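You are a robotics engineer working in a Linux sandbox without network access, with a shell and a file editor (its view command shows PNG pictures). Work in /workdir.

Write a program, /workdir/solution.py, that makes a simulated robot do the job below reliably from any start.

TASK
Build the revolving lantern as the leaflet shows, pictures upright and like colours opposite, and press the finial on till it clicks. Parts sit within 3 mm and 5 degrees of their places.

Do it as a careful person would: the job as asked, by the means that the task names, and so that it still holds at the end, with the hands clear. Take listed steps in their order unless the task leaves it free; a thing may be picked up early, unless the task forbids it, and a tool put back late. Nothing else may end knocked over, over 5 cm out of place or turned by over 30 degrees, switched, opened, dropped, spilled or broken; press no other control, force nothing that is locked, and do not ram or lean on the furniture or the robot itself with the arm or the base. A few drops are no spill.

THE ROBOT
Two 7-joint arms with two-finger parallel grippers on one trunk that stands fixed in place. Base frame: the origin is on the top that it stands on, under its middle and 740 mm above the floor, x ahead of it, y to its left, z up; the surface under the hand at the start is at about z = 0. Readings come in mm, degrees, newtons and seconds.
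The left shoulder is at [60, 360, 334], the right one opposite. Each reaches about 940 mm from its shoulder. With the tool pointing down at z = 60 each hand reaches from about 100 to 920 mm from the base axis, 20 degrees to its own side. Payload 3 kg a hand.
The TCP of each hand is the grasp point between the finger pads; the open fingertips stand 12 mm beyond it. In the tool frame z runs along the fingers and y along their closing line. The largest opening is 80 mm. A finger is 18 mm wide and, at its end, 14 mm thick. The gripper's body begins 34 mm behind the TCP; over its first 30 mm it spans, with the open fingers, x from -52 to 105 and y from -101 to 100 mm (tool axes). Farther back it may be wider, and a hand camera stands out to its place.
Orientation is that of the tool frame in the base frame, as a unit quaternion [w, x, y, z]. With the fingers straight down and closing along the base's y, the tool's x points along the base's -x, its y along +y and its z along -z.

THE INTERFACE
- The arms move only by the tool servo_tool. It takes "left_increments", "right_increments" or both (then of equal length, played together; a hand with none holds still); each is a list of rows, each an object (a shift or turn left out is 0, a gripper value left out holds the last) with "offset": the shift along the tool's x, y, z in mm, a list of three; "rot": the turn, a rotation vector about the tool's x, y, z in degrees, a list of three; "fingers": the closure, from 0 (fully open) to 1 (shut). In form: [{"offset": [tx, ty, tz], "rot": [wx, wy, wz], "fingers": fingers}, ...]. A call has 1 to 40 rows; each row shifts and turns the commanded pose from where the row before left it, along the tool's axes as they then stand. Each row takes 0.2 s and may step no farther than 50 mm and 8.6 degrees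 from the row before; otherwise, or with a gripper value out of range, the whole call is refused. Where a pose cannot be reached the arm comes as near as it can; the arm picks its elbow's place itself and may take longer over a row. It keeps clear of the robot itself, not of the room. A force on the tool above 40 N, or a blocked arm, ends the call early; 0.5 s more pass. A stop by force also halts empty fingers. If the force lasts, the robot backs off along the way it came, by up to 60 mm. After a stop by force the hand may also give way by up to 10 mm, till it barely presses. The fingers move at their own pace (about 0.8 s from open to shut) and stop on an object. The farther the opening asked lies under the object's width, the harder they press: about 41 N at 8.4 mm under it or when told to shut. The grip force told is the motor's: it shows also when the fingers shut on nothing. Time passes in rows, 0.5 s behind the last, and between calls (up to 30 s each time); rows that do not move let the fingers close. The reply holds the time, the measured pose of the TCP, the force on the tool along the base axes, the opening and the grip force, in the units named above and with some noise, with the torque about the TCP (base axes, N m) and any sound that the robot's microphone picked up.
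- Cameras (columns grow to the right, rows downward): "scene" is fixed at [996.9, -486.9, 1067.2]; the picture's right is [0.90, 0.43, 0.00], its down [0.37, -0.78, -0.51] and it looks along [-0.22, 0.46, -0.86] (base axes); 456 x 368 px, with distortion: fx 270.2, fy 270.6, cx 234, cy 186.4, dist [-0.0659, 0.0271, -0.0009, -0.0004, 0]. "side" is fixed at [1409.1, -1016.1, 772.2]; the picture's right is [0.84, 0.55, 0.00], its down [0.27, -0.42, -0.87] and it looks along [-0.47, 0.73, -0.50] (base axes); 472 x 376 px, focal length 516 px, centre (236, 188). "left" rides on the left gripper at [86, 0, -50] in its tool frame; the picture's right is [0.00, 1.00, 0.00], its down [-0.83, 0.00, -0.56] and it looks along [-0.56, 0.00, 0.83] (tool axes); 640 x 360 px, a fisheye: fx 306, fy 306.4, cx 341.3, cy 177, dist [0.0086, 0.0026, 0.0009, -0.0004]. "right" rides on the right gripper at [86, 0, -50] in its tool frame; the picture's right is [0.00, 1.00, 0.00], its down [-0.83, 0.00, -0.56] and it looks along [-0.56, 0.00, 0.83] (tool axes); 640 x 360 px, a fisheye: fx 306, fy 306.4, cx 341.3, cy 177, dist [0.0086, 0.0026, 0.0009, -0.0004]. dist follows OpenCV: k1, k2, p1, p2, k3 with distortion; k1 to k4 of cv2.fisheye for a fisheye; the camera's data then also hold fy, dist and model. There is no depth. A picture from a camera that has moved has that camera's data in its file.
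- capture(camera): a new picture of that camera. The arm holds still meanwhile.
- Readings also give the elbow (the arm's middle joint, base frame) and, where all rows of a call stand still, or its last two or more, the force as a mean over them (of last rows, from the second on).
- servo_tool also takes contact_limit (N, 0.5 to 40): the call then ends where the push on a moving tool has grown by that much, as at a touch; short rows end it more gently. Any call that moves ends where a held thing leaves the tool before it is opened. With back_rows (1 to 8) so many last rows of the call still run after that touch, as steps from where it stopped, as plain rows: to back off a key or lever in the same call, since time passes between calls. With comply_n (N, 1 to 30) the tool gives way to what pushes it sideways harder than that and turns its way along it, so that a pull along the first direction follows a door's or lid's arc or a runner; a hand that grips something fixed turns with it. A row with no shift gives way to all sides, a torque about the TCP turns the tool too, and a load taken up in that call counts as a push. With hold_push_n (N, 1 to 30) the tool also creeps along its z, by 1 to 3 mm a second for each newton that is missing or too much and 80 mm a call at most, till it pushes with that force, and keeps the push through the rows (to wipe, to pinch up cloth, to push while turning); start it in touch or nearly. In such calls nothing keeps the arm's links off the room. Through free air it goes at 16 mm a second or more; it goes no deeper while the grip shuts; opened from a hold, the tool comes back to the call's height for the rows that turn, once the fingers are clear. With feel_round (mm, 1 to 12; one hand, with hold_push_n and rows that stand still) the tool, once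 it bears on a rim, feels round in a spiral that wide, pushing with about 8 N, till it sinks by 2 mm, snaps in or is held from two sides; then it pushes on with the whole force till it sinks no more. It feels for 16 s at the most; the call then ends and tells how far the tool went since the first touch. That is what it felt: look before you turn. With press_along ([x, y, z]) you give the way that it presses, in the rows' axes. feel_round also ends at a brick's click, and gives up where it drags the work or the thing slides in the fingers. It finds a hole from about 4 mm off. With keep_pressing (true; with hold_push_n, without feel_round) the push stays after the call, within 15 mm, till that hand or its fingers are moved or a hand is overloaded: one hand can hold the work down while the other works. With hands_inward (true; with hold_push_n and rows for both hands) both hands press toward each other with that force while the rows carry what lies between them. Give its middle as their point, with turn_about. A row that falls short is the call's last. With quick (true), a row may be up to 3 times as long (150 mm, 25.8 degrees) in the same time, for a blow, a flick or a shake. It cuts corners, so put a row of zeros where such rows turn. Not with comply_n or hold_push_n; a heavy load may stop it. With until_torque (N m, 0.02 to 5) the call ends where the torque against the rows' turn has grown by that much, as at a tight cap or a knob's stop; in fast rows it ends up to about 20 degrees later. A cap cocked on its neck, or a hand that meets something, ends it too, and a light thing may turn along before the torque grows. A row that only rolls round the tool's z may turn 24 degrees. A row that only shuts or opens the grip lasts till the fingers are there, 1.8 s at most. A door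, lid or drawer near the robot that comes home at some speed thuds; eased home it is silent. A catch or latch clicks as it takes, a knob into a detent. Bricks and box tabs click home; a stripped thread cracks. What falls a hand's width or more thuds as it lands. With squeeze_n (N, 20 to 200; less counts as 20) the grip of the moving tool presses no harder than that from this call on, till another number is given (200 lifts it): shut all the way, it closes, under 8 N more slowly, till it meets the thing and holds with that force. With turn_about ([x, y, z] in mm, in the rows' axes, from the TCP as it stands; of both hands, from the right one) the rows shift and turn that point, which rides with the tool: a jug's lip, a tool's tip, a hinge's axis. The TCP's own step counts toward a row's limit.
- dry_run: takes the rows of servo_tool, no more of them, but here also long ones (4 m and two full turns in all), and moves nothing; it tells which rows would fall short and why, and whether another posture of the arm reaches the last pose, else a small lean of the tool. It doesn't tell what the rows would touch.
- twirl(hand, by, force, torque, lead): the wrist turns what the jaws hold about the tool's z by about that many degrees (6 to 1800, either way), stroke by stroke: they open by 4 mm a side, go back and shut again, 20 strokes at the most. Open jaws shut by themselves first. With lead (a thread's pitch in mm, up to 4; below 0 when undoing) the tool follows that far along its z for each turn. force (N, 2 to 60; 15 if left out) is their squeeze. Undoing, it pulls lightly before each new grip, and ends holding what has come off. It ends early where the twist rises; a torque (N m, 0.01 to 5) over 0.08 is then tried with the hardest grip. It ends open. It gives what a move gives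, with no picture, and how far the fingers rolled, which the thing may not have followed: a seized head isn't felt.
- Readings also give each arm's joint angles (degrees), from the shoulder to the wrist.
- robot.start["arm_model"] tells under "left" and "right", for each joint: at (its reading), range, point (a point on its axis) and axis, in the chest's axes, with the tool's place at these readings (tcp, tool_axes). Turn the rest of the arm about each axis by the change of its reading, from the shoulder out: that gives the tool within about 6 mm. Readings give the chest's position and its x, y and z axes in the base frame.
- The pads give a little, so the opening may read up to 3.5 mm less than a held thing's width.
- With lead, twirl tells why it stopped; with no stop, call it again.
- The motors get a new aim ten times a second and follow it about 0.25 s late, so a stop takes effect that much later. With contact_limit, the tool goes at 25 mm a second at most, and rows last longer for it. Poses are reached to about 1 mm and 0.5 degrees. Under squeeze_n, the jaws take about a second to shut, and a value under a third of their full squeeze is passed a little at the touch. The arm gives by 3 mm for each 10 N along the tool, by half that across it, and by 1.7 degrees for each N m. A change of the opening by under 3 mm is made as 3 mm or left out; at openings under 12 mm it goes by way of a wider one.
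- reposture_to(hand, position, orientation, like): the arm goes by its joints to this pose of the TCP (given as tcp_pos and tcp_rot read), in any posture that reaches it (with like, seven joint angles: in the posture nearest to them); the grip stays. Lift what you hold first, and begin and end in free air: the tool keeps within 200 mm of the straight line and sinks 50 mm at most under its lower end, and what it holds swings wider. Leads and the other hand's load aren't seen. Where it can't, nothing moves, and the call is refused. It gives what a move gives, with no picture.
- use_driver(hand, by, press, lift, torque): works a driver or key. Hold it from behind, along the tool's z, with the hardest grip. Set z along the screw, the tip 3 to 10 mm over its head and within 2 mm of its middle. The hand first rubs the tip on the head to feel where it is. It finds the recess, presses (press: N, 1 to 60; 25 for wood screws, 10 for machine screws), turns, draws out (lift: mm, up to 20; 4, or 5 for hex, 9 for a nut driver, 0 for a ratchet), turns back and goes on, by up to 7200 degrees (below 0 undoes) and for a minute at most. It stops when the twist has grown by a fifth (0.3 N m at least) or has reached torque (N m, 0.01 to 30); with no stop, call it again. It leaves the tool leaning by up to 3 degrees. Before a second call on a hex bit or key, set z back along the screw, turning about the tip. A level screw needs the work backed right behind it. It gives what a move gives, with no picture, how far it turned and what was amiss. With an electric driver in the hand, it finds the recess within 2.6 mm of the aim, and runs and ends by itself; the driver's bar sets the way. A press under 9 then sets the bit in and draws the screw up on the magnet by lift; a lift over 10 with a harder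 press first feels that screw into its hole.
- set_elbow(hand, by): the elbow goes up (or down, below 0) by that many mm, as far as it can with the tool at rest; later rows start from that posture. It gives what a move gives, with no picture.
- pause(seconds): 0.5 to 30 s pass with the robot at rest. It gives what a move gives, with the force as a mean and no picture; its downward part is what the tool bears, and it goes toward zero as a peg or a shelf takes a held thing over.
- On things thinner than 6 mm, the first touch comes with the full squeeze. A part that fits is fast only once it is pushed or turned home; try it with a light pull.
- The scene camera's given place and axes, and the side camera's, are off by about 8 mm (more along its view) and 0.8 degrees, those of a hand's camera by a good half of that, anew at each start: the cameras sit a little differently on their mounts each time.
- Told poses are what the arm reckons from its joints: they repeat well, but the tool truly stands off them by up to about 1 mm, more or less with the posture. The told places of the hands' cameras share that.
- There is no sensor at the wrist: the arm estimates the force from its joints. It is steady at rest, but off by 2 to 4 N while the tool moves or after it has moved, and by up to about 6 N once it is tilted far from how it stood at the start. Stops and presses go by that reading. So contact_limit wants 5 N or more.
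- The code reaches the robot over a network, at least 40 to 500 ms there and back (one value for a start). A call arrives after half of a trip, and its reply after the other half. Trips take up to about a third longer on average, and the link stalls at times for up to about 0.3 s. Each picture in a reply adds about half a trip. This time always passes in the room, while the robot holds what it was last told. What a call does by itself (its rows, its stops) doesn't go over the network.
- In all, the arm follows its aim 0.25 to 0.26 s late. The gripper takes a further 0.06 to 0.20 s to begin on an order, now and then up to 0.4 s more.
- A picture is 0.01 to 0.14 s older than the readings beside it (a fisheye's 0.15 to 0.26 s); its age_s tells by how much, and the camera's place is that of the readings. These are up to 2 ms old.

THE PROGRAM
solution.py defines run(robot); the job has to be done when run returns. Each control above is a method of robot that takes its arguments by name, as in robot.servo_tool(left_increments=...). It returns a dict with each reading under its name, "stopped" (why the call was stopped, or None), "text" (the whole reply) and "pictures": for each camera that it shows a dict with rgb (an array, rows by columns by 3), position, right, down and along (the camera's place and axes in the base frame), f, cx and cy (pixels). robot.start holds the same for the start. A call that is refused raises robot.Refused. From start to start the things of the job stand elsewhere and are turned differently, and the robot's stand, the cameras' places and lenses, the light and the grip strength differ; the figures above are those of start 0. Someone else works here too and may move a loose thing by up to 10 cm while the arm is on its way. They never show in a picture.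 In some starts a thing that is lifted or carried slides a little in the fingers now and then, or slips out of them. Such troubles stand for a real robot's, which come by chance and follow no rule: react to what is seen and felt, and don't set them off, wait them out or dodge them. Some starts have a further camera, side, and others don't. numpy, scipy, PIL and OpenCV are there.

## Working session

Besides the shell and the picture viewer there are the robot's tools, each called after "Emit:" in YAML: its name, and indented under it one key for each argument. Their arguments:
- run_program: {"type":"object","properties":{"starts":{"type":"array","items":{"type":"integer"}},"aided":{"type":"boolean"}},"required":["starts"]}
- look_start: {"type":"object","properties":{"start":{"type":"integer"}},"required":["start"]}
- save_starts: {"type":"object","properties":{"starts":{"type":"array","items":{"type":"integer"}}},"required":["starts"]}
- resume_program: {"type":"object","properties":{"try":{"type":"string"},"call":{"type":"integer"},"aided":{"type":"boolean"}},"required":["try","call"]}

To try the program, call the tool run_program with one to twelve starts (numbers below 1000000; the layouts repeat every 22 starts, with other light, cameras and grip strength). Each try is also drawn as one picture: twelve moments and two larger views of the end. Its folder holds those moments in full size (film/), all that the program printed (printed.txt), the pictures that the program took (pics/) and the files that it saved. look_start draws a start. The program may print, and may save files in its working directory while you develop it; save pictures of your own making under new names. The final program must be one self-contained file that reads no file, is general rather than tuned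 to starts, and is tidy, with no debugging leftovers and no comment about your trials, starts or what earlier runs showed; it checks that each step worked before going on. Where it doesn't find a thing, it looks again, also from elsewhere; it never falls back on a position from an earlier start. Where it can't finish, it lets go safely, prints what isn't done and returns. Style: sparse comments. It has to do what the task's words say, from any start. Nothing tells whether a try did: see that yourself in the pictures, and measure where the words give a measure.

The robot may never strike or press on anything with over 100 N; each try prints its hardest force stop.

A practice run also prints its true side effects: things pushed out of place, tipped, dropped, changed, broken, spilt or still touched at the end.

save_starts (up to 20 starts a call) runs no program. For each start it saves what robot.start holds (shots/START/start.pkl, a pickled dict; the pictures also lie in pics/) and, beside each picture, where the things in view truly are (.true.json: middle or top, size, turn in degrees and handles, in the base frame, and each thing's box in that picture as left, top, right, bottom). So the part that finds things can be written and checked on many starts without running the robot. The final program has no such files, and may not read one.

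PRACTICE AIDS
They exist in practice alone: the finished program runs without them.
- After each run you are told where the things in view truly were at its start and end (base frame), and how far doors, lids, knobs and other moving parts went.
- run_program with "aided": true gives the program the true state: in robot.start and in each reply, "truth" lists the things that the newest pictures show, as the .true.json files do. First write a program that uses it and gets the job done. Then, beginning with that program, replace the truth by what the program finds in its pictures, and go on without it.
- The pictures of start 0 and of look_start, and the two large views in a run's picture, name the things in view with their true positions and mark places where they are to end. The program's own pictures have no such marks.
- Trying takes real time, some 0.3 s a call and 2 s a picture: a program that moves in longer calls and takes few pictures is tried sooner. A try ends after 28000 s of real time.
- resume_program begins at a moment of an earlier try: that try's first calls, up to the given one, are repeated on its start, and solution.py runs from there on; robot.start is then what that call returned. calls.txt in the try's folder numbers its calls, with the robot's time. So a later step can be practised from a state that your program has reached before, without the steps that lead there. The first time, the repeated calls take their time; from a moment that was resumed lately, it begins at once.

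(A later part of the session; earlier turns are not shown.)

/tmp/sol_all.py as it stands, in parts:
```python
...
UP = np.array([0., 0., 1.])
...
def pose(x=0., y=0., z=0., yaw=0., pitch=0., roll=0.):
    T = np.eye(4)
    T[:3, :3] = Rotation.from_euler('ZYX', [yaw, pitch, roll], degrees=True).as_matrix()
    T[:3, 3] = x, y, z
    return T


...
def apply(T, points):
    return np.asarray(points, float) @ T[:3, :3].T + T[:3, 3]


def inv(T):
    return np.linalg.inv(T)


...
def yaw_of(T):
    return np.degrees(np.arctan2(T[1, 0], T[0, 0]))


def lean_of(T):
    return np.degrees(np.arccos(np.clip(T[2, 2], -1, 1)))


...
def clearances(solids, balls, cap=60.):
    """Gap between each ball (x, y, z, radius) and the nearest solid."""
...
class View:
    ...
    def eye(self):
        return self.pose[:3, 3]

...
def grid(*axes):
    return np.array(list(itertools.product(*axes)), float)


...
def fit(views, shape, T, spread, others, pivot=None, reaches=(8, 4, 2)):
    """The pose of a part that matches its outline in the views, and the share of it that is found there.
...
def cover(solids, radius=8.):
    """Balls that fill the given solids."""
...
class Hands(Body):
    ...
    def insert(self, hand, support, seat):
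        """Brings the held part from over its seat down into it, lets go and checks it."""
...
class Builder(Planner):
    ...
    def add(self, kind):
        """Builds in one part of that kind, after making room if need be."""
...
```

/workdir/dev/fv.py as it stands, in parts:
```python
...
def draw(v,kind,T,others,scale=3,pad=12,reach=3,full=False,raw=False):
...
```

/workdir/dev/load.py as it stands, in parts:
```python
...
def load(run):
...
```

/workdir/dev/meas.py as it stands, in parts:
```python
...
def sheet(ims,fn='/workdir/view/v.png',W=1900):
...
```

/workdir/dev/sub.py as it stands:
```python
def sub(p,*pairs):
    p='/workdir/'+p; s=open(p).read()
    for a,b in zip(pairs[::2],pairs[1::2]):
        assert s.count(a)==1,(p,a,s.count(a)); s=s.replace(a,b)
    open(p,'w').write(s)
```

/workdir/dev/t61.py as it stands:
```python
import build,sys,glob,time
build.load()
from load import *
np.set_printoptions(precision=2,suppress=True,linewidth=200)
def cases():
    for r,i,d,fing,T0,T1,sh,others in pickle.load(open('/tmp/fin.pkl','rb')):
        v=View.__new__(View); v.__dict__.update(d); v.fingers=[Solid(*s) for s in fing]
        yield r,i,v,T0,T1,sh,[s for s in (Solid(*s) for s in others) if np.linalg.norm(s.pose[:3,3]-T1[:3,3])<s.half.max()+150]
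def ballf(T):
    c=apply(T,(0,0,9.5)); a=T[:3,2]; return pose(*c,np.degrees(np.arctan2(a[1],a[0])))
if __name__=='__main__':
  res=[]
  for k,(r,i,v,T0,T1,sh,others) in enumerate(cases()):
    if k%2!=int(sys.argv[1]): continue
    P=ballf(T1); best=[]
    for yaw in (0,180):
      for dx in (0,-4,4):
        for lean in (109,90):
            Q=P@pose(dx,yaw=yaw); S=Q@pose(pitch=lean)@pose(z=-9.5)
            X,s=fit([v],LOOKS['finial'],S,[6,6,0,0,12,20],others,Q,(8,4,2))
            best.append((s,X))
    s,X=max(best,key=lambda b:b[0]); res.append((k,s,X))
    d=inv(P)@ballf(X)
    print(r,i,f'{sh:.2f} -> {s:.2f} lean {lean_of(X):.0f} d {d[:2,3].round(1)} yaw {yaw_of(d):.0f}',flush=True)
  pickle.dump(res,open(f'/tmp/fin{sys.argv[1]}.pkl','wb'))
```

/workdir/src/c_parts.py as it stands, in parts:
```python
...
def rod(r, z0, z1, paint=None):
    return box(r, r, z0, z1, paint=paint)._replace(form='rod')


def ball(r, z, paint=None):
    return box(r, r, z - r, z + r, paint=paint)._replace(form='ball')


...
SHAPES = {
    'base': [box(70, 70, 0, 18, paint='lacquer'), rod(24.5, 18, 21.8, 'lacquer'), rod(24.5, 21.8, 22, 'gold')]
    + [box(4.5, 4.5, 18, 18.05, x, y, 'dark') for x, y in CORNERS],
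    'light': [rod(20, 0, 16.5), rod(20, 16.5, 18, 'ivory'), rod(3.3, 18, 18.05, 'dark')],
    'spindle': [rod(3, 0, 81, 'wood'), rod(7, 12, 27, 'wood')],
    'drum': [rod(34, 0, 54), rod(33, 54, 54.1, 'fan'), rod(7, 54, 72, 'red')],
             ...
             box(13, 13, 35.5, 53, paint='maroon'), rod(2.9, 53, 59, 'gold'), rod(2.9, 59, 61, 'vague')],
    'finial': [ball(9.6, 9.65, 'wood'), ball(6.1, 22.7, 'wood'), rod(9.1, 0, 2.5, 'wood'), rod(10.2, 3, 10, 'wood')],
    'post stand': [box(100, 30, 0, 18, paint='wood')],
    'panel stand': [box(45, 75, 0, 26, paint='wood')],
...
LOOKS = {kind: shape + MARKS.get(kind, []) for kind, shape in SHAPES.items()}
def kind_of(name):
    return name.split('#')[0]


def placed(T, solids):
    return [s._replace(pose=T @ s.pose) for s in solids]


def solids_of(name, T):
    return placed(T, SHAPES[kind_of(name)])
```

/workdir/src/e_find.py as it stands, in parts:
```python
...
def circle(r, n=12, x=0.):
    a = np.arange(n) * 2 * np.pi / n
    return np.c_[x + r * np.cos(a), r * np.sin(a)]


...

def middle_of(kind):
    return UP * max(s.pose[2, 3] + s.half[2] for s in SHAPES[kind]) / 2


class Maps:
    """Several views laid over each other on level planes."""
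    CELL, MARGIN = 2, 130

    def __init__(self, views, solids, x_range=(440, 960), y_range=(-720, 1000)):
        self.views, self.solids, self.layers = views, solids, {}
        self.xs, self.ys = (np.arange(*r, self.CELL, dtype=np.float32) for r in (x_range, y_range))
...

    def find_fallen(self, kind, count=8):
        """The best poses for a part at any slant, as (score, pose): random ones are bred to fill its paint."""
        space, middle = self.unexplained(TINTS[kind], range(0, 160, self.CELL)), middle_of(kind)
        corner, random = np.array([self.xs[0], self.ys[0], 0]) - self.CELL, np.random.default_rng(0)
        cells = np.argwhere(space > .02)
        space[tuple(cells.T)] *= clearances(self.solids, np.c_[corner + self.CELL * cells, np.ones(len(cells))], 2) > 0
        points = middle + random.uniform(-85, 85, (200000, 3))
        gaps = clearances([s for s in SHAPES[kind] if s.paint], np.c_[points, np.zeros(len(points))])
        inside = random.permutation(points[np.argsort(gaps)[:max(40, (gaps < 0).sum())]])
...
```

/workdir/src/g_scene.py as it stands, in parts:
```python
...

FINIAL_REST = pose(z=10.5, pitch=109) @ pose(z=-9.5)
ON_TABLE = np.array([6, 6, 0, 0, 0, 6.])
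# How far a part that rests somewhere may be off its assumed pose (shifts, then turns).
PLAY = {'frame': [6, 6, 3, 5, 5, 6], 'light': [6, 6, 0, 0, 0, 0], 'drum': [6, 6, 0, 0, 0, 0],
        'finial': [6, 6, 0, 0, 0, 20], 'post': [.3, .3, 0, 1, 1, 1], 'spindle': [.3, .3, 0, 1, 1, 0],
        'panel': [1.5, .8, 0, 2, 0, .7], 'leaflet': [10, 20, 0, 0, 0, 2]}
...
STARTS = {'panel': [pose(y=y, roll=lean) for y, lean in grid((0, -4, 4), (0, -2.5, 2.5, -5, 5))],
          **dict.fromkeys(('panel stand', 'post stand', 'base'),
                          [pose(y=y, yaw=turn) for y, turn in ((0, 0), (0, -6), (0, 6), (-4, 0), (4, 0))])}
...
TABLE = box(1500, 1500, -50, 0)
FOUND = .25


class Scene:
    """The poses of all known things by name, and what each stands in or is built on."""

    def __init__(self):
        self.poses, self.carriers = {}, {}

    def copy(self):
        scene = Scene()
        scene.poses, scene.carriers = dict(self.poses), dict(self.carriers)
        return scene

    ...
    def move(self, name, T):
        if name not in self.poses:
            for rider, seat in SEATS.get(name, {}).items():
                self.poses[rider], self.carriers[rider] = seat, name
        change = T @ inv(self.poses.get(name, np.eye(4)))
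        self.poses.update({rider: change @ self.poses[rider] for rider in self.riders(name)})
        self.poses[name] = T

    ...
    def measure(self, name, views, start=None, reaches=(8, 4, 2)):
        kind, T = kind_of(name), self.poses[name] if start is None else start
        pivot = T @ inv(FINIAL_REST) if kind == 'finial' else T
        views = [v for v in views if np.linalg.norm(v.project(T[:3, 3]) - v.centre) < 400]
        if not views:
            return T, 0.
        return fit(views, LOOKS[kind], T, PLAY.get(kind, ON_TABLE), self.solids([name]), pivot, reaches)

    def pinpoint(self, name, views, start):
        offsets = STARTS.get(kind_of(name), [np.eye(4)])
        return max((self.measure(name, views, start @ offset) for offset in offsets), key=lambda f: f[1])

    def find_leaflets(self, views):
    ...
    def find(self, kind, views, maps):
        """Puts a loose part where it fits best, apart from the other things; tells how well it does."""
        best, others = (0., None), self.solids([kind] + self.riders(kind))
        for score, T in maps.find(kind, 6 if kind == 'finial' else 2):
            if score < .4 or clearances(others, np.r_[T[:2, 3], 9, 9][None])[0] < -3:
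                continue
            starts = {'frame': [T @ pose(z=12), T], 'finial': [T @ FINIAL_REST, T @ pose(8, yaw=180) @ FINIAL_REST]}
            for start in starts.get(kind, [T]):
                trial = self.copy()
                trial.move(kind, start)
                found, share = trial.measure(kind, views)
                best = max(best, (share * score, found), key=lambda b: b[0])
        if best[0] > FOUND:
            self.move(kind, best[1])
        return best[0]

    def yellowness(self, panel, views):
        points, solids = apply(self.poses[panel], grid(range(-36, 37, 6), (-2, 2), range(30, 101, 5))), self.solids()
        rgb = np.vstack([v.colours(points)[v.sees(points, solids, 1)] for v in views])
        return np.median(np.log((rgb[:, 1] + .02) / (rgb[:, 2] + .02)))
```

```bash
cd /workdir; cp -r src /workdir/dev/src_060; cat > /tmp/e1.py <<'E'
import sys; sys.path.insert(0,'dev')
from sub import sub
sub('src/c_parts.py',"""    'finial': [ball(9.6, 9.65, 'wood'), ball(6.1, 22.7, 'wood'), rod(9.1, 0, 2.5, 'wood'), rod(10.2, 3, 10, 'wood')],
""","""    'finial': [ball(9.9, 9.95, 'wood'), ball(6.6, 21.3, 'wood'), ball(3, 26, 'wood'), rod(9.3, 0, 3.4, 'wood'),
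               rod(10.2, 2.4, 10, 'wood')],
""","""def placed(T, solids):""",'''def middle_of(kind):
    return UP * SHAPES[kind][0].pose[2, 3]


def footing(kind, T):
    """The level frame in the middle of a lying part, with x along its axis."""
    return pose(*apply(T, middle_of(kind)), np.degrees(np.arctan2(T[1, 2], T[0, 2])))


def placed(T, solids):''')
sub('src/e_find.py','''def middle_of(kind):
    return UP * max(s.pose[2, 3] + s.half[2] for s in SHAPES[kind]) / 2


''','')
sub('src/g_scene.py',"""FINIAL_REST = pose(z=10.5, pitch=109) @ pose(z=-9.5)
""","""LYING_FINIAL = pose(pitch=109) @ pose(*-middle_of('finial'))
FINIAL_REST = pose(z=10.4) @ LYING_FINIAL
""","""'finial': [6, 6, 0, 0, 0, 20]""","""'finial': [6, 6, 0, 0, 8, 20]""",
"""          **dict.fromkeys(('panel stand',""","""          'finial': [pose(x, y, 0, yaw) @ LYING_FINIAL for x, y in [(0, 0), *circle(5, 4)] for yaw in (0, 180)],
          **dict.fromkeys(('panel stand',""",
"""        pivot = T @ inv(FINIAL_REST) if kind == 'finial' else T
""","""        pivot = footing(kind, T) if kind == 'finial' else T
""","""        offsets = STARTS.get(kind_of(name), [np.eye(4)])
""","""        offsets = STARTS.get(kind_of(name), [np.eye(4)])
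        start = footing(name, start) if name == 'finial' else start
""")
E
python /tmp/e1.py; cd dev; cat > t64.py <<'E'
from t61 import *
ref={k:(s,X) for i in (0,1) for k,s,X in pickle.load(open(f'/tmp/fin{i}.pkl','rb'))}
class S(Scene):
    def solids(s,but=()): return s.o
t=time.time(); n=0
for k,(r,i,v,T0,T1,sh,others) in enumerate(cases()):
    if k%2!=int(sys.argv[1]): continue
    sc=S(); sc.o=others; sc.poses['finial']=T1
    X,s=sc.pinpoint('finial',[v],T0); d=inv(ballf(ref[k][1]))@ballf(X); n+=1
    # best of the wrong direction
    P=footing('finial',X); w=max(sc.measure('finial',[v],P@pose(x,y,0,180)@LYING_FINIAL)[1] for x,y in [(0,0),*circle(5,4)])
    print(r,i,f'{sh:.2f} {ref[k][0]:.2f} {s:.2f} wrong {w:.2f} lean {lean_of(X):.0f} d {np.hypot(*d[:2,3]):.1f} yaw {yaw_of(d):.0f}',flush=True)
print('time',(time.time()-t)/n/1.5)
E
export OMP_NUM_THREADS=1; (python t64.py 0 > /tmp/a.txt &  sleep 2; python t64.py 1 > /tmp/b.txt; wait); cat /tmp/a.txt /tmp/b.txt | awk '{ if ($5<0.78 || $7>0.55 || $9<104 || $9>114 || $11>1.5) print}' | sort
```

```text
047_start36 1066 0.55 0.61 0.77 wrong 0.32 lean 109 d 0.6 yaw -3
047_start41 1107 0.41 0.56 0.49 wrong 0.39 lean 103 d 0.5 yaw 6
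047_start41 1108 0.41 0.79 0.73 wrong 0.37 lean 109 d 0.2 yaw 0
047_start41 538 0.44 0.50 0.49 wrong 0.39 lean 110 d 2.6 yaw 178
047_start42 896 0.68 0.67 0.75 wrong 0.36 lean 110 d 1.0 yaw -2
047_start55 878 0.59 0.75 0.58 wrong 0.31 lean 102 d 0.3 yaw 9
048_start59 3 0.51 0.63 0.51 wrong 0.45 lean 110 d 4.3 yaw 177
048_start59 4 0.49 0.63 0.51 wrong 0.47 lean 108 d 4.7 yaw -179
60_start114 819 0.88 0.95 0.98 wrong 0.56 lean 107 d 0.1 yaw 0
60_start115 854 0.70 0.87 0.79 wrong 0.51 lean 101 d 0.2 yaw 0
60_start116 1 0.39 0.62 0.62 wrong 0.34 lean 102 d 1.1 yaw 1
60_start116 54 0.51 0.77 0.78 wrong 0.39 lean 93 d 0.3 yaw 0
60_start116 55 0.49 0.81 0.84 wrong 0.34 lean 93 d 0.2 yaw -1
60_start116 796 0.63 0.91 0.86 wrong 0.54 lean 85 d 1.5 yaw -1
60_start116 798 0.40 0.82 0.73 wrong 0.54 lean 95 d 1.2 yaw -2
60_start116 799 0.46 0.92 0.88 wrong 0.55 lean 87 d 0.5 yaw 1
60_start116 801 0.41 0.92 0.88 wrong 0.46 lean 103 d 0.2 yaw 0
60_start116 806 0.43 0.76 0.77 wrong 0.33 lean 104 d 0.3 yaw 5
60_start116 813 0.75 0.91 0.88 wrong 0.55 lean 102 d 0.2 yaw -1
60_start116 818 0.43 0.92 0.86 wrong 0.51 lean 102 d 0.3 yaw 0
60_start116 820 0.38 0.92 0.89 wrong 0.47 lean 102 d 0.4 yaw -0
60_start116 836 0.79 0.80 0.85 wrong 0.44 lean 102 d 0.1 yaw -3
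60_start116 838 0.38 0.89 0.85 wrong 0.47 lean 102 d 0.3 yaw -0
60_start118 833 0.78 0.88 0.83 wrong 0.47 lean 102 d 0.2 yaw -0
60_start118 835 0.37 0.93 0.81 wrong 0.47 lean 102 d 0.4 yaw -0
60_start118 837 0.44 0.90 0.85 wrong 0.44 lean 103 d 0.3 yaw 1
60_start118 840 0.50 0.80 0.76 wrong 0.47 lean 103 d 0.4 yaw -1
time 0.29720934465819715
time 0.33019200842178875
```

```bash
cd /workdir; python - <<'E'
import sys; sys.path.insert(0,'dev')
from sub import sub
sub('src/g_scene.py',"[6, 6, 0, 0, 8, 20]","[6, 6, 0, 0, 15, 20]","""[pose(x, y, 0, yaw) @ LYING_FINIAL for x, y in [(0, 0), *circle(5, 4)] for yaw in (0, 180)]""",
"""[pose(x, y, 0, *turn) @ LYING_FINIAL for x, y in [(0, 0), *circle(5, 4)]
                     for turn in grid((0, 180), (0, -17))]""")
E
cd dev; export OMP_NUM_THREADS=1; (python t64.py 0 > /tmp/a.txt &  sleep 2; python t64.py 1 > /tmp/b.txt; wait); cat /tmp/a.txt /tmp/b.txt | awk '{ if ($5<0.78 || $9<104 || $9>114 || $11>1.5) print}' | sort | cut -c1-75
cat > t62.py <<'E'
from t61 import *
from fv import draw
from meas import sheet
ims=[]
for r,i,v,T0,T1,sh,others in cases():
    if (r,i) in [('047_start41',1107),('047_start41',538),('047_start55',878),('048_start59',3),('048_start59',4),('60_start116',1)]:
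        sc=Scene(); sc.poses['finial']=T1; X,s=sc.pinpoint('finial',[v],T0); ims.append(draw(v,'finial',X,others,3,25))
sheet(ims,W=1600)
E
python t62.py
```

```text
047_start36 1066 0.55 0.61 0.73 wrong 0.32 lean 106 d 0.8 yaw -5
047_start41 1107 0.41 0.56 0.54 wrong 0.39 lean 91 d 0.0 yaw -1
047_start41 1108 0.41 0.79 0.71 wrong 0.36 lean 110 d 0.2 yaw -0
047_start41 538 0.44 0.50 0.49 wrong 0.41 lean 110 d 2.6 yaw 179
047_start42 896 0.68 0.67 0.85 wrong 0.39 lean 99 d 0.2 yaw -0
047_start55 878 0.59 0.75 0.60 wrong 0.42 lean 72 d 0.6 yaw 31
048_start59 3 0.51 0.63 0.60 wrong 0.52 lean 72 d 1.9 yaw -1
048_start59 4 0.49 0.63 0.62 wrong 0.52 lean 85 d 1.1 yaw 1
60_start115 854 0.70 0.87 0.86 wrong 0.51 lean 99 d 0.2 yaw -0
60_start116 1 0.39 0.62 0.77 wrong 0.35 lean 87 d 0.2 yaw 1
60_start116 54 0.51 0.77 0.79 wrong 0.41 lean 92 d 0.2 yaw 0
60_start116 55 0.49 0.81 0.85 wrong 0.37 lean 92 d 0.2 yaw -1
60_start116 796 0.63 0.91 0.94 wrong 0.55 lean 84 d 0.1 yaw -0
60_start116 798 0.40 0.82 0.83 wrong 0.55 lean 84 d 0.1 yaw -1
60_start116 799 0.46 0.92 0.91 wrong 0.55 lean 84 d 0.0 yaw 1
60_start116 801 0.41 0.92 0.91 wrong 0.46 lean 103 d 0.2 yaw 0
60_start116 806 0.43 0.76 0.79 wrong 0.38 lean 96 d 0.2 yaw 2
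60_start116 813 0.75 0.91 0.87 wrong 0.53 lean 101 d 0.2 yaw -1
60_start116 815 0.37 0.86 0.89 wrong 0.46 lean 103 d 0.4 yaw -0
60_start116 818 0.43 0.92 0.89 wrong 0.51 lean 100 d 0.3 yaw -0
60_start116 820 0.38 0.92 0.89 wrong 0.49 lean 102 d 0.4 yaw -0
60_start116 836 0.79 0.80 0.87 wrong 0.45 lean 99 d 0.3 yaw -1
60_start116 838 0.38 0.89 0.86 wrong 0.49 lean 102 d 0.4 yaw -0
60_start118 833 0.78 0.88 0.84 wrong 0.48 lean 100 d 0.3 yaw -0
60_start118 835 0.37 0.93 0.80 wrong 0.46 lean 100 d 0.4 yaw -0
60_start118 837 0.44 0.90 0.87 wrong 0.43 lean 97 d 0.3 yaw 0
60_start118 839 0.72 0.79 0.86 wrong 0.47 lean 102 d 0.1 yaw 1
60_start118 840 0.50 0.80 0.81 wrong 0.46 lean 101 d 0.4 yaw -1
time 0.4853505684961727
time 0.5568671016132131
```

View /workdir/view/v.png

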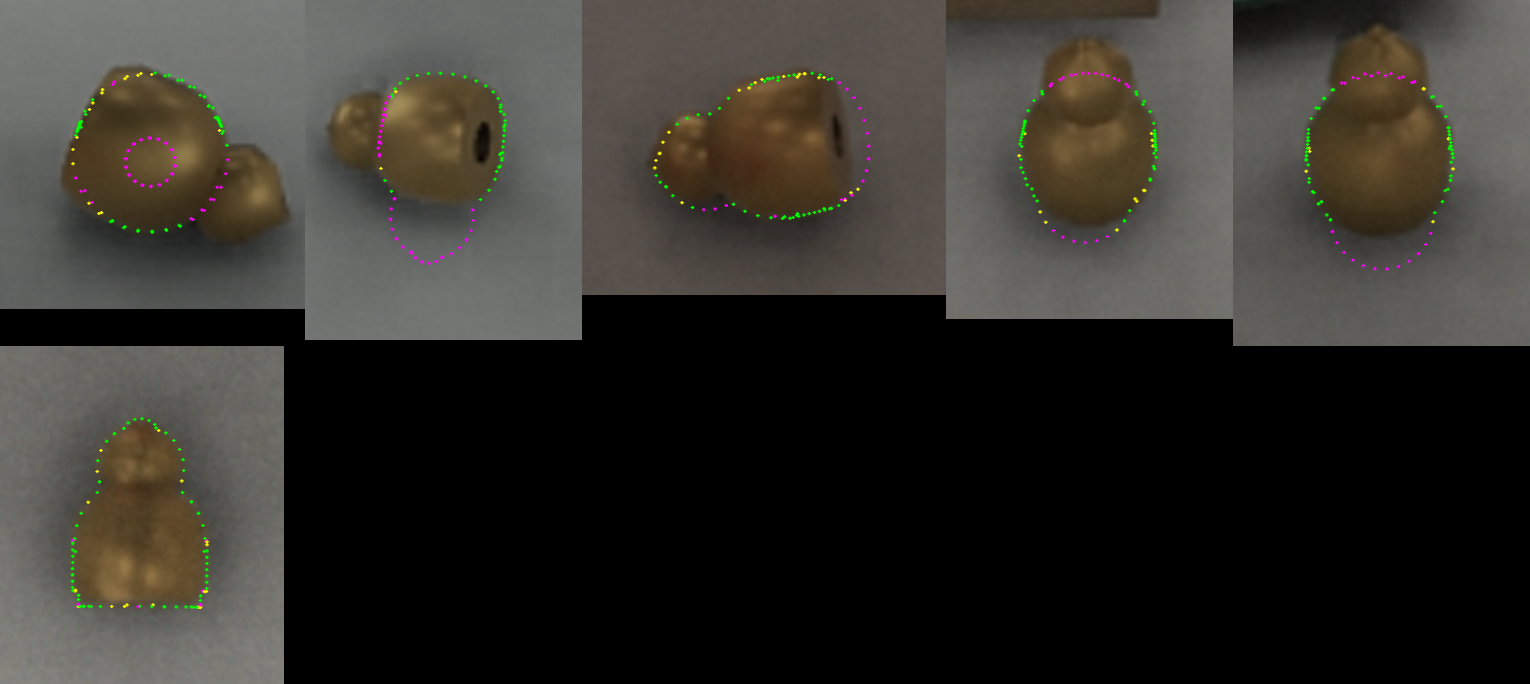

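```bash
cd /workdir; cat > /tmp/e2.py <<'E'
import sys; sys.path.insert(0,'dev')
from sub import sub
sub('src/c_parts.py','''    """The level frame in the middle of a lying part, with x along its axis."""
    return pose(*apply(T, middle_of(kind)), np.degrees(np.arctan2(T[1, 2], T[0, 2])))
''','''    """The level frame in the middle of a part that is pitched over."""
    return pose(*apply(T, middle_of(kind)), np.degrees(np.arctan2(-T[0, 1], T[1, 1])))
''')
sub('src/g_scene.py',"for turn in grid((0, 180), (0, -17))]","for turn in [(0, -109), *grid(range(0, 360, 45), (0, -17))]]",
"""ON_TABLE = np.array([6, 6, 0, 0, 0, 6.])
""","""ON_TABLE, ANYHOW = [6, 6, 0, 0, 0, 6], [4, 4, 4, 6, 6, 6]
""",
'''    """The poses of all known things by name, and what each stands in or is built on."""
''','''    """The poses of all known things by name, what each stands in or is built on, and which are at a slant."""
''',
"""        self.poses, self.carriers = {}, {}
""","""        self.poses, self.carriers, self.fallen = {}, {}, set()
""",
"""        pivot = footing(kind, T) if kind == 'finial' else T
""","""        pivot, play = footing(kind, T) if kind == 'finial' else T, PLAY.get(kind, ON_TABLE)
        if name in self.fallen:
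            # One picture hardly tells height from distance.
            pivot, play = footing(kind, T), ANYHOW if len(views) > 1 else [4, 4, .7, 1.5, 1.5, 6]
""","LOOKS[kind], T, PLAY.get(kind, ON_TABLE), self","LOOKS[kind], T, play, self",
"""            self.move(kind, best[1])
        return best[0]
""",'''            self.move(kind, best[1])
        return best[0]

    def find_fallen(self, name, views, maps):
        """Puts a part where it fits best at any slant and height; tells whether it was found."""
        kind, others, best = kind_of(name), self.solids([name]), (FALLEN, None)
        for score, T in maps.find_fallen(kind):
            T, share = fit(views, LOOKS[kind], T, ANYHOW, others, footing(kind, T))
            if score * share > best[0] and clearances(others + [TABLE], cover(solids_of(kind, T))).min() > -6:
                best = score * share, T
        if best[1] is None:
            return False
        T = best[1]
        if kind == 'post' and T[2, 2] < 0:
            T = T @ END_OVER_END
        # It is turned about its axis, as far as it looks the same, till its y is level and its x points down.
        turn = np.degrees(np.arctan2(-T[2, 1], -T[2, 0]))
        if kind in ('light', 'spindle', 'finial') or kind == 'post' and T[2, 2] < .9:
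            T = T @ pose(yaw=turn)
        self.note(name, T, slanted=kind != 'finial')
        return True

    def note(self, name, T, carrier=None, slanted=False):
        self.move(name, T)
        self.carriers.pop(name, None)
        self.fallen.discard(name)
        if carrier:
            self.carriers[name] = carrier
        if slanted:
            self.fallen.add(name)
''',"FOUND = .25\n","FOUND, FALLEN = .25, .15\nEND_OVER_END = pose(z=132, roll=180)\n")
sub('src/e_find.py',"def find_fallen(self, kind, count=8):","def find_fallen(self, kind, count=16):")
E
python /tmp/e2.py; grep -n "carriers\b" src/*.py | grep -v "carriers.get" | cut -c1-170
```

```text
src/g_scene.py:30:        self.poses, self.carriers, self.fallen = {}, {}, set()
src/g_scene.py:34:        scene.poses, scene.carriers = dict(self.poses), dict(self.carriers)
src/g_scene.py:38:        return [rider for rider, carrier in self.carriers.items() if carrier == name]
src/g_scene.py:46:                self.poses[rider], self.carriers[rider] = seat, name
src/g_scene.py:119:        self.carriers.pop(name, None)
src/g_scene.py:122:            self.carriers[name] = carrier
src/j_build.py:135:        T, carrier = self.scene.poses.pop(name), self.scene.carriers.pop(name, None)
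src/j_build.py:149:            self.scene.carriers[name] = carrier
src/j_build.py:305:            del self.scene.carriers[name]
src/j_build.py:309:            del self.scene.carriers[name]
src/j_build.py:330:                scene.poses[name], scene.carriers[name] = T, carrier
src/j_build.py:337:                    scene.carriers.pop(name, None)
src/k_builder.py:128:        h, whole = HANDLING[kind], scene.carriers[names[0]]
src/k_builder.py:187:        hand, whole = grasp.hand, self.scene.carriers[grasp.name]
```

```bash
cd /workdir; wc -l src/*.py; ls dev; ls runs | tail -5
```

```text
    92 src/a_geom.py
   167 src/b_arm.py
    77 src/c_parts.py
   115 src/d_view.py
   156 src/e_find.py
   148 src/f_fit.py
    82 src/f_mounts.py
   129 src/g_scene.py
   105 src/h_plan.py
   169 src/i_body.py
   348 src/j_build.py
   411 src/k_builder.py
    13 src/l_run.py
  2012 total
build.py
cp.py
cpb.py
data.py
det.py
det2.py
det3.py
det4.py
dims.py
draw.py
e1.py
e10.py
e11.py
e12.py
e13.py
e14.py
e15.py
e16.py
e2.py
e3.py
e4.py
e5.py
e6.py
e7.py
e8.py
e9.py
est.py
ev.sh
exp.py
feas.py
feas2.py
feas3.py
feas4.py
feas5.py
fv.py
hooks.py
kin.py
lg.sh
lib0.py
load.py
m1.py
m2.py
m3.py
m4.py
m5.py
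m6.py
m7.py
meas.py
mem.py
mk.sh
mock.py
montage.py
par.sh
plan1.py
res.py
show.py
src_060
st.py
sub.py
t1.py
t10.py
t11.py
t12.py
t13.py
t14.py
t15.py
t16.py
t17.py
t18.py
t2.py
t3.py
t4.py
t40.py
t41.py
t42.py
t43.py
t44.py
t45.py
t46.py
t5.py
t50.py
t51.py
t52.py
t53.py
t54.py
t55.py
t56.py
t57.py
t6.py
t60.py
t61.py
t62.py
t63.py
t64.py
t7.py
t8.py
t9.py
tab.py
tab2.py
top.py
vis.py
world0.py
x1.py
x2.py
x3.py
x4.py
x5.py
x6.py
x7.py
x8.py
x9.py
x9a.py
x9b.py
060_start116
060_start117
060_start118
060_start119
060_start121
```

```bash
cd /workdir; cat src/a_geom.py src/b_arm.py src/c_parts.py
```

```text
"""Builds the revolving lantern with two arms and their hand cameras (mm, degrees, base frame)."""
import itertools
from collections import namedtuple

import cv2
import numpy as np
from scipy.linalg import block_diag
from scipy.optimize import least_squares
from scipy.spatial.transform import Rotation

HANDS = ('right', 'left')
OTHER = {'right': 'left', 'left': 'right'}
UP = np.array([0., 0., 1.])


class Failed(Exception):
    """A step could not be done."""


class Refusal(Failed):
    """The robot would not make a move."""


class NoWay(Failed):
    """No clear way leads to a pose."""


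class Lost(Failed):
    """A thing was searched for in vain."""


class Missing(Failed):
    """A thing is not where it should be."""

    def __init__(self, name, how='is not where it was'):
        super().__init__(f'the {kind_of(name)} {how}')
        self.name = name


# ---------------------------------------------------------------- poses

def pose(x=0., y=0., z=0., yaw=0., pitch=0., roll=0.):
    T = np.eye(4)
    T[:3, :3] = Rotation.from_euler('ZYX', [yaw, pitch, roll], degrees=True).as_matrix()
    T[:3, 3] = x, y, z
    return T


def twist(d):
    T = np.eye(4)
    T[:3, :3] = Rotation.from_rotvec(d[3:], degrees=True).as_matrix()
    T[:3, 3] = d[:3]
    return T


def moved(T, shift):
    T = np.array(T)
    T[..., :3, 3] += shift
    return T


def apply(T, points):
    return np.asarray(points, float) @ T[:3, :3].T + T[:3, 3]


def inv(T):
    return np.linalg.inv(T)


def unit(v):
    return v / (np.linalg.norm(v, axis=-1, keepdims=True) + 1e-12)


def dot(a, b):
    return (a * b).sum(-1)


def yaw_of(T):
    return np.degrees(np.arctan2(T[1, 0], T[0, 0]))


def lean_of(T):
    return np.degrees(np.arccos(np.clip(T[2, 2], -1, 1)))


def rotvec(R):
    return Rotation.from_matrix(R).as_rotvec(degrees=True)


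def tool_pose(point, heading, tilt=0., spin=0.):
    """Fingers leaning by tilt toward heading; with no spin the camera rides on the upper side."""
    return pose(*point, heading, 180 - tilt) @ pose(yaw=180 + spin)


# ---------------------------------------------------------------- arm model

LINKS = ((0, 0, 0), (0, 0, -90), (0, 316, 90), (82.5, 0, 90), (-82.5, 384, -90), (0, 0, 90), (88, 0, 90))
TOOL_LENGTH = 207.
STRAIGHT_ELBOW = np.arctan2(82.5, 316) + np.arctan2(82.5, 384)


class Arm:
    def __init__(self, hand, chest):
        self.hand = hand
        s = self.side = 1 if hand == 'right' else -1
        self.shoulder = np.array(chest, float) + [60, -360 * s, 0]
        self.signs = np.array([s, 1, s, -1, s, -1, s])
        self.zero = np.array([0, 0, 0, 0, 0, 180, 0])
        self.low = np.radians([-156, -92, -156, -166, -156, 10, -45 * s - 154])
        self.high = np.radians([156, 92, 156, -35, 156, 200, -45 * s + 154])
        # Balls (x, y, z, radius) that cover the links, by the frame that they ride on.
        self.link_balls = {
            2: [(0, 0, -190, 75), (0, 0, -100, 75), (40, 0, -20, 85)],
            3: [(0, 0, 45, 75), (0, 0, -45, 75), (-70, 50, 0, 78)],
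            4: [(0, 0, -275, 64), (0, 0, -228, 64), (0, 60 * s, -185, 44), (0, 80 * s, -150, 37),
                (0, 85 * s, -120, 36), (0, 85 * s, -90, 37), (0, 85 * s, -55, 44), (0, 82 * s, 0, 57),
                (0, 38 * s, 0, 57), (0, -6 * s, 0, 57)],
            7: [(0, 0, -228, 54), (0, 0, -190, 54)]}
        body = [(x, y, -46, 15) for x in (-11, 11) for y in np.linspace(-90, 90, 13)]
        body += [(0, y, -70, 27) for y in np.linspace(-79, 79, 9)]
        body += [(0, y, -90, 28) for y in np.linspace(-77, 77, 7)]
        body += [(x, y, -62, 18) for x in (-16, 16) for y in (-30, -10, 10, 30)]
        body += [(-42, y, z, 14) for y in (-8, 8) for z in (-53, -71)]
        body += [(x, y, z, 15) for x in (85, 100) for y in (-7, 7) for z in (-58, -73)]
        body += [(40, 0, -88, 20), (62, 0, -80, 20), (0, 0, -128, 50), (0, 0, -155, 50),
                 (0, -68 * s, -134, 33), (0, 65 * s, -120, 18), (0, 90 * s, -120, 18)]
        self.body_balls = np.array(body, float)

    def from_readings(self, angles):
        return np.radians(self.zero + self.signs * np.array(angles, float))

    def to_readings(self, q):
        return ((np.degrees(q) - self.zero) * self.signs).tolist()

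    def frames(self, q):
        q = np.atleast_2d(q)
        T, out = moved(np.eye(4), self.shoulder), []
        for (a, d, alpha), angle in zip(LINKS, q.T):
            turn = np.tile(np.eye(4), (len(q), 1, 1))
            turn[:, 0, 0] = turn[:, 1, 1] = np.cos(angle)
            turn[:, 1, 0] = np.sin(angle)
            turn[:, 0, 1] = -turn[:, 1, 0]
            turn[:, 2, 3] = d
            T = T @ pose(a, roll=alpha) @ turn
            out.append(T)
        return np.stack(out + [T @ pose(z=TOOL_LENGTH, yaw=180)], 1)

    def allows(self, q):
        return ((q > self.low) & (q < self.high)).all(-1)

    def may_reach(self, T):
        flange = T[:, :3, 3] - TOOL_LENGTH * T[:, :3, 2] - self.shoulder
        along = dot(flange, T[:, :3, 2])
        return np.hypot(np.sqrt(np.abs(dot(flange, flange) - along**2)) - 88, along) < 718

    def solve(self, T, swivel):
        """Joints for tool poses T with the elbow swung sideways by swivel; nan where out of reach."""
        upper, fore = np.hypot(316, 82.5), np.hypot(384, 82.5)
        axis = T[:, :3, 2]
        flange = T[:, :3, 3] - TOOL_LENGTH * axis - self.shoulder
        forearm = unit(flange) - .5 * UP
        swivel = np.radians(swivel)[:, None]
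        for _ in range(12):
            wrist = flange - 88 * unit(forearm - dot(forearm, axis)[:, None] * axis)
            d = np.linalg.norm(wrist, axis=1, keepdims=True)
            u = wrist / d
            across = unit(np.cross(UP, u))
            v = np.cos(swivel) * np.cross(u, across) + np.sin(swivel) * across
            rise = np.arccos(np.clip((upper**2 + d**2 - fore**2) / (2 * upper * d), -1, 1)) + np.arctan2(82.5, 316)
            fall = np.arccos(np.clip((fore**2 + d**2 - upper**2) / (2 * fore * d), -1, 1)) + np.arctan2(82.5, 384)
            forearm = np.cos(fall) * u - np.sin(fall) * v
        z3, x3 = np.cos(rise) * u + np.sin(rise) * v, np.sin(rise) * u - np.cos(rise) * v
        back = np.where(dot(z3[:, :2], u[:, :2]) < 0, -1, 1)
        q = np.zeros((len(T), 7))
        q[:, 0] = np.arctan2(back * z3[:, 1], back * z3[:, 0])
        q[:, 1] = back * np.arccos(z3[:, 2])
        local = np.einsum('nji,nj->ni', self.frames(q)[:, 2, :3, :3], x3)
        q[:, 2] = np.arctan2(local[:, 1], local[:, 0])
        q[:, 3] = -(rise + fall)[:, 0]
        R = self.frames(q)[:, 3, :3, :3].transpose(0, 2, 1) @ T[:, :3, :3]
        q[:, 4] = np.arctan2(-R[:, 2, 2], R[:, 0, 2])
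        q[:, 5] = np.arccos(np.clip(-R[:, 1, 2], -1, 1))
        middle = (self.low[6] + self.high[6]) / 2
        q[:, 6] = (np.arctan2(R[:, 1, 1], -R[:, 1, 0]) - middle + np.pi) % (2 * np.pi) - np.pi + middle
        miss = np.linalg.norm(self.frames(q)[:, 7, :3, 3] - T[:, :3, 3], axis=1)
        q[(miss > .5) | ~self.allows(q)] = np.nan
        return q

    def follow(self, q, T, steps):
        """Joints after a straight servo move from q to the tool poses T; nan where it falls short."""
        lost = np.isnan(q[:, 0])
        q = np.where(lost[:, None], (self.low + self.high) / 2, q)
        for left in list(range(steps, 0, -1)) + [1]:
            F = self.frames(q)
            axes, tcp = F[:, :7, :3, 2], F[:, 7, :3, 3]
            J = np.concatenate([np.cross(axes, tcp[:, None] - F[:, :7, :3, 3]) / 300, axes], 2)
            turn = np.radians(rotvec(T[:, :3, :3] @ F[:, 7, :3, :3].transpose(0, 2, 1)))
            error = np.hstack([(T[:, :3, 3] - tcp) / 300, turn])[..., None] / left
            q = q + (J @ np.linalg.solve(J.transpose(0, 2, 1) @ J + 1e-5 * np.eye(6), error))[..., 0]
            lost |= ~self.allows(q)
        q[lost | (np.abs(error).max((1, 2)) > .02)] = np.nan
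        return q

    def hand_balls(self, gap):
        rows = [(x, 7, z, 6.5) for x in (-3, 3) for z in (5.5, -3)] + [(0, 11, -14, 10), (0, 15, -26, 11)]
        fingers = [(x, s * (gap / 2 + y), z, r) for x, y, z, r in rows for s in (-1, 1)]
        return np.vstack([fingers, self.body_balls])

    def balls(self, q, tool_balls=None):
        F = self.frames(q)
        parts = list(self.link_balls.items()) + ([] if tool_balls is None else [(7, tool_balls)])
        return np.concatenate([placed_balls(F[:, i], np.array(b, float)) for i, b in parts], 1)


def placed_balls(T, balls):
    centres = balls[:, :3] @ T[:, :3, :3].transpose(0, 2, 1) + T[:, None, :3, 3]
    return np.concatenate([centres, np.broadcast_to(balls[:, 3:], centres.shape[:2] + (1,))], 2)


Solid = namedtuple('Solid', 'form pose half paint')


def clearances(solids, balls, cap=60.):
    """Gap between each ball (x, y, z, radius) and the nearest solid."""
    flat = np.ascontiguousarray(balls.reshape(-1, 4).T, np.float32)
    best = np.full(flat.shape[1], cap, np.float32)
    low, high = (flat[:3] - flat[3]).min(1, initial=1e6) - cap, (flat[:3] + flat[3]).max(1, initial=-1e6) + cap
    for s in solids:
        R, origin = s.pose[:3, :3].astype(np.float32), s.pose[:3, 3:].astype(np.float32)
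        extent = np.abs(R) @ s.half
        if (origin[:, 0] + extent < low).any() or (origin[:, 0] - extent > high).any():
            continue
        d = np.abs(R.T @ (flat[:3] - origin)) - s.half[:, None].astype(np.float32)
        near = np.flatnonzero(np.maximum(np.maximum(d[0], d[1]), d[2]) - flat[3] < best)
        r = 0 if s.form == 'box' else s.half[0]
        x, y, z = d[0, near] + r, d[1, near] + r, d[2, near]
        side = np.hypot(np.maximum(x, 0), np.maximum(y, 0)) + np.minimum(np.maximum(x, y), 0) - r
        full = np.hypot(np.maximum(side, 0), np.maximum(z, 0)) + np.minimum(np.maximum(side, z), 0)
        if s.form == 'ball':
            full = np.sqrt(x * x + y * y + (z + r)**2) - r
        best[near] = np.minimum(best[near], full - flat[3, near])
    return best.reshape(balls.shape[:-1])


def cast(solids, eye, rays):
    """Distance along each ray to each solid; inf where it misses."""
    out = np.full((len(solids), len(rays)), np.inf)
    for row, s in zip(out, solids):
        o, d = (eye - s.pose[:3, 3]) @ s.pose[:3, :3], rays @ s.pose[:3, :3] + 1e-12
        enter, leave = ((-np.sign(d) * s.half - o) / d).max(1), ((np.sign(d) * s.half - o) / d).min(1)
        if s.form != 'box':
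            n = 2 if s.form == 'rod' else 3
            a, b = dot(d[:, :n], d[:, :n]), d[:, :n] @ o[:n]
            root = b * b - a * (o[:n] @ o[:n] - s.half[0]**2)
            half = np.sign(root) * np.sqrt(np.abs(root))
            enter, leave = np.maximum(enter, (-b - half) / a), np.minimum(leave, (-b + half) / a)
        hit = (enter < leave) & (enter > 0)
        row[hit] = enter[hit]
    return out


# ---------------------------------------------------------------- parts

def box(hx, hy, z0, z1, x=0., y=0., paint=None):
    return Solid('box', pose(x, y, (z0 + z1) / 2), np.array([hx, hy, (z1 - z0) / 2]), paint)


def rod(r, z0, z1, paint=None):
    return box(r, r, z0, z1, paint=paint)._replace(form='rod')


def ball(r, z, paint=None):
    return box(r, r, z - r, z + r, paint=paint)._replace(form='ball')


def slope(x0, z0, x1, z1, half_width, paint=None):
    T = pose((x0 + x1) / 2, 0, (z0 + z1) / 2, pitch=np.degrees(np.arctan2(x1 - x0, z1 - z0)))
    return Solid('box', T, np.array([2, half_width, np.hypot(x1 - x0, z1 - z0) / 2]), paint)


CORNERS = ((53, 53), (-53, 53), (-53, -53), (53, -53))
POST_SLOTS = (-40, 0, 40, 80)
PANEL_SLOTS = (-55.5, -18.5, 18.5, 55.5)

# A part has its origin in the middle of its lowest face; the outlines of painted solids are looked for.
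SHAPES = {
    'base': [box(70, 70, 0, 18, paint='lacquer'), rod(24.5, 18, 21.8, 'lacquer'), rod(24.5, 21.8, 22, 'gold')]
    + [box(4.5, 4.5, 18, 18.05, x, y, 'dark') for x, y in CORNERS],
    'light': [rod(20, 0, 16.5), rod(20, 16.5, 18, 'ivory'), rod(3.3, 18, 18.05, 'dark')],
    'spindle': [rod(3, 0, 81, 'wood'), rod(7, 12, 27, 'wood')],
    'drum': [rod(34, 0, 54), rod(33, 54, 54.1, 'fan'), rod(7, 54, 72, 'red')],
    'post': [box(4, 4, 5, 127, paint='wood'), box(3, 3, 1, 131, paint='vague'), box(2, 2, 0, 132, paint='wood'),
             box(7.8, 7.8, 11, 121, paint='wood')],
    'panel': [box(48, 2, 0, 109, paint='print'), box(48, 2, 108.9, 109.05, paint='red')],
    'frame': [box(70, 16.85, 0, 12, 0, s, 'lacquer') for s in (-53.15, 53.15)]
    + [box(16.85, 70, 0, 12, s, 0, 'lacquer') for s in (-53.15, 53.15)]
    + [box(4.8, 4.8, 12, 12.05, x, y, 'dark') for x, y in CORNERS],
    'roof': [box(35, 35, 0, 10), box(63, 63, 10, 12.8, paint='green'), box(50, 50, 12, 19, paint='vague'),
             box(31, 31, 19, 29, paint='vague'), box(15, 15, 29, 37, paint='vague'),
             box(13, 13, 35.5, 53, paint='maroon'), rod(2.9, 53, 59, 'gold'), rod(2.9, 59, 61, 'vague')],
    'finial': [ball(9.9, 9.95, 'wood'), ball(6.6, 21.3, 'wood'), ball(3, 26, 'wood'), rod(9.3, 0, 3.4, 'wood'),
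               rod(10.2, 2.4, 10, 'wood')],
    'post stand': [box(100, 30, 0, 18, paint='wood')],
    'panel stand': [box(45, 75, 0, 26, paint='wood')],
    'unknown': [box(260, 1200, 0, 270, 700)],
    'leaflet': [slope(95, 1, -55, 264, 210, 'paper'), slope(-94, 0, -57, 262, 128),
                box(96, 210, 0, 4, paint='paper')],
}
# Flat marks that are looked for as well.
MARKS = {'panel': [mark for y in (-2, 2) for s in (-1, 1) for mark in (
             box(0, 0, 5.2, 103.8, 40.7 * s, y, 'line'), box(40.7, 0, *[54.5 + 49.3 * s] * 2, 0, y, 'line'))],
         'roof': [mark for a in (-13, 13) for b in (-6.1, 0, 6.1) for mark in (
             box(.05, 1.2, 39.1, 49.1, a, b, 'slit'), box(1.2, .05, 39.1, 49.1, b, a, 'slit'))],
         'finial': [rod(3.2, -.05, 0, 'black')]}
LOOKS = {kind: shape + MARKS.get(kind, []) for kind, shape in SHAPES.items()}


def kind_of(name):
    return name.split('#')[0]


def middle_of(kind):
    return UP * SHAPES[kind][0].pose[2, 3]


def footing(kind, T):
    """The level frame in the middle of a part that is pitched over."""
    return pose(*apply(T, middle_of(kind)), np.degrees(np.arctan2(-T[0, 1], T[1, 1])))


def placed(T, solids):
    return [s._replace(pose=T @ s.pose) for s in solids]


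def solids_of(name, T):
    return placed(T, SHAPES[kind_of(name)])
```

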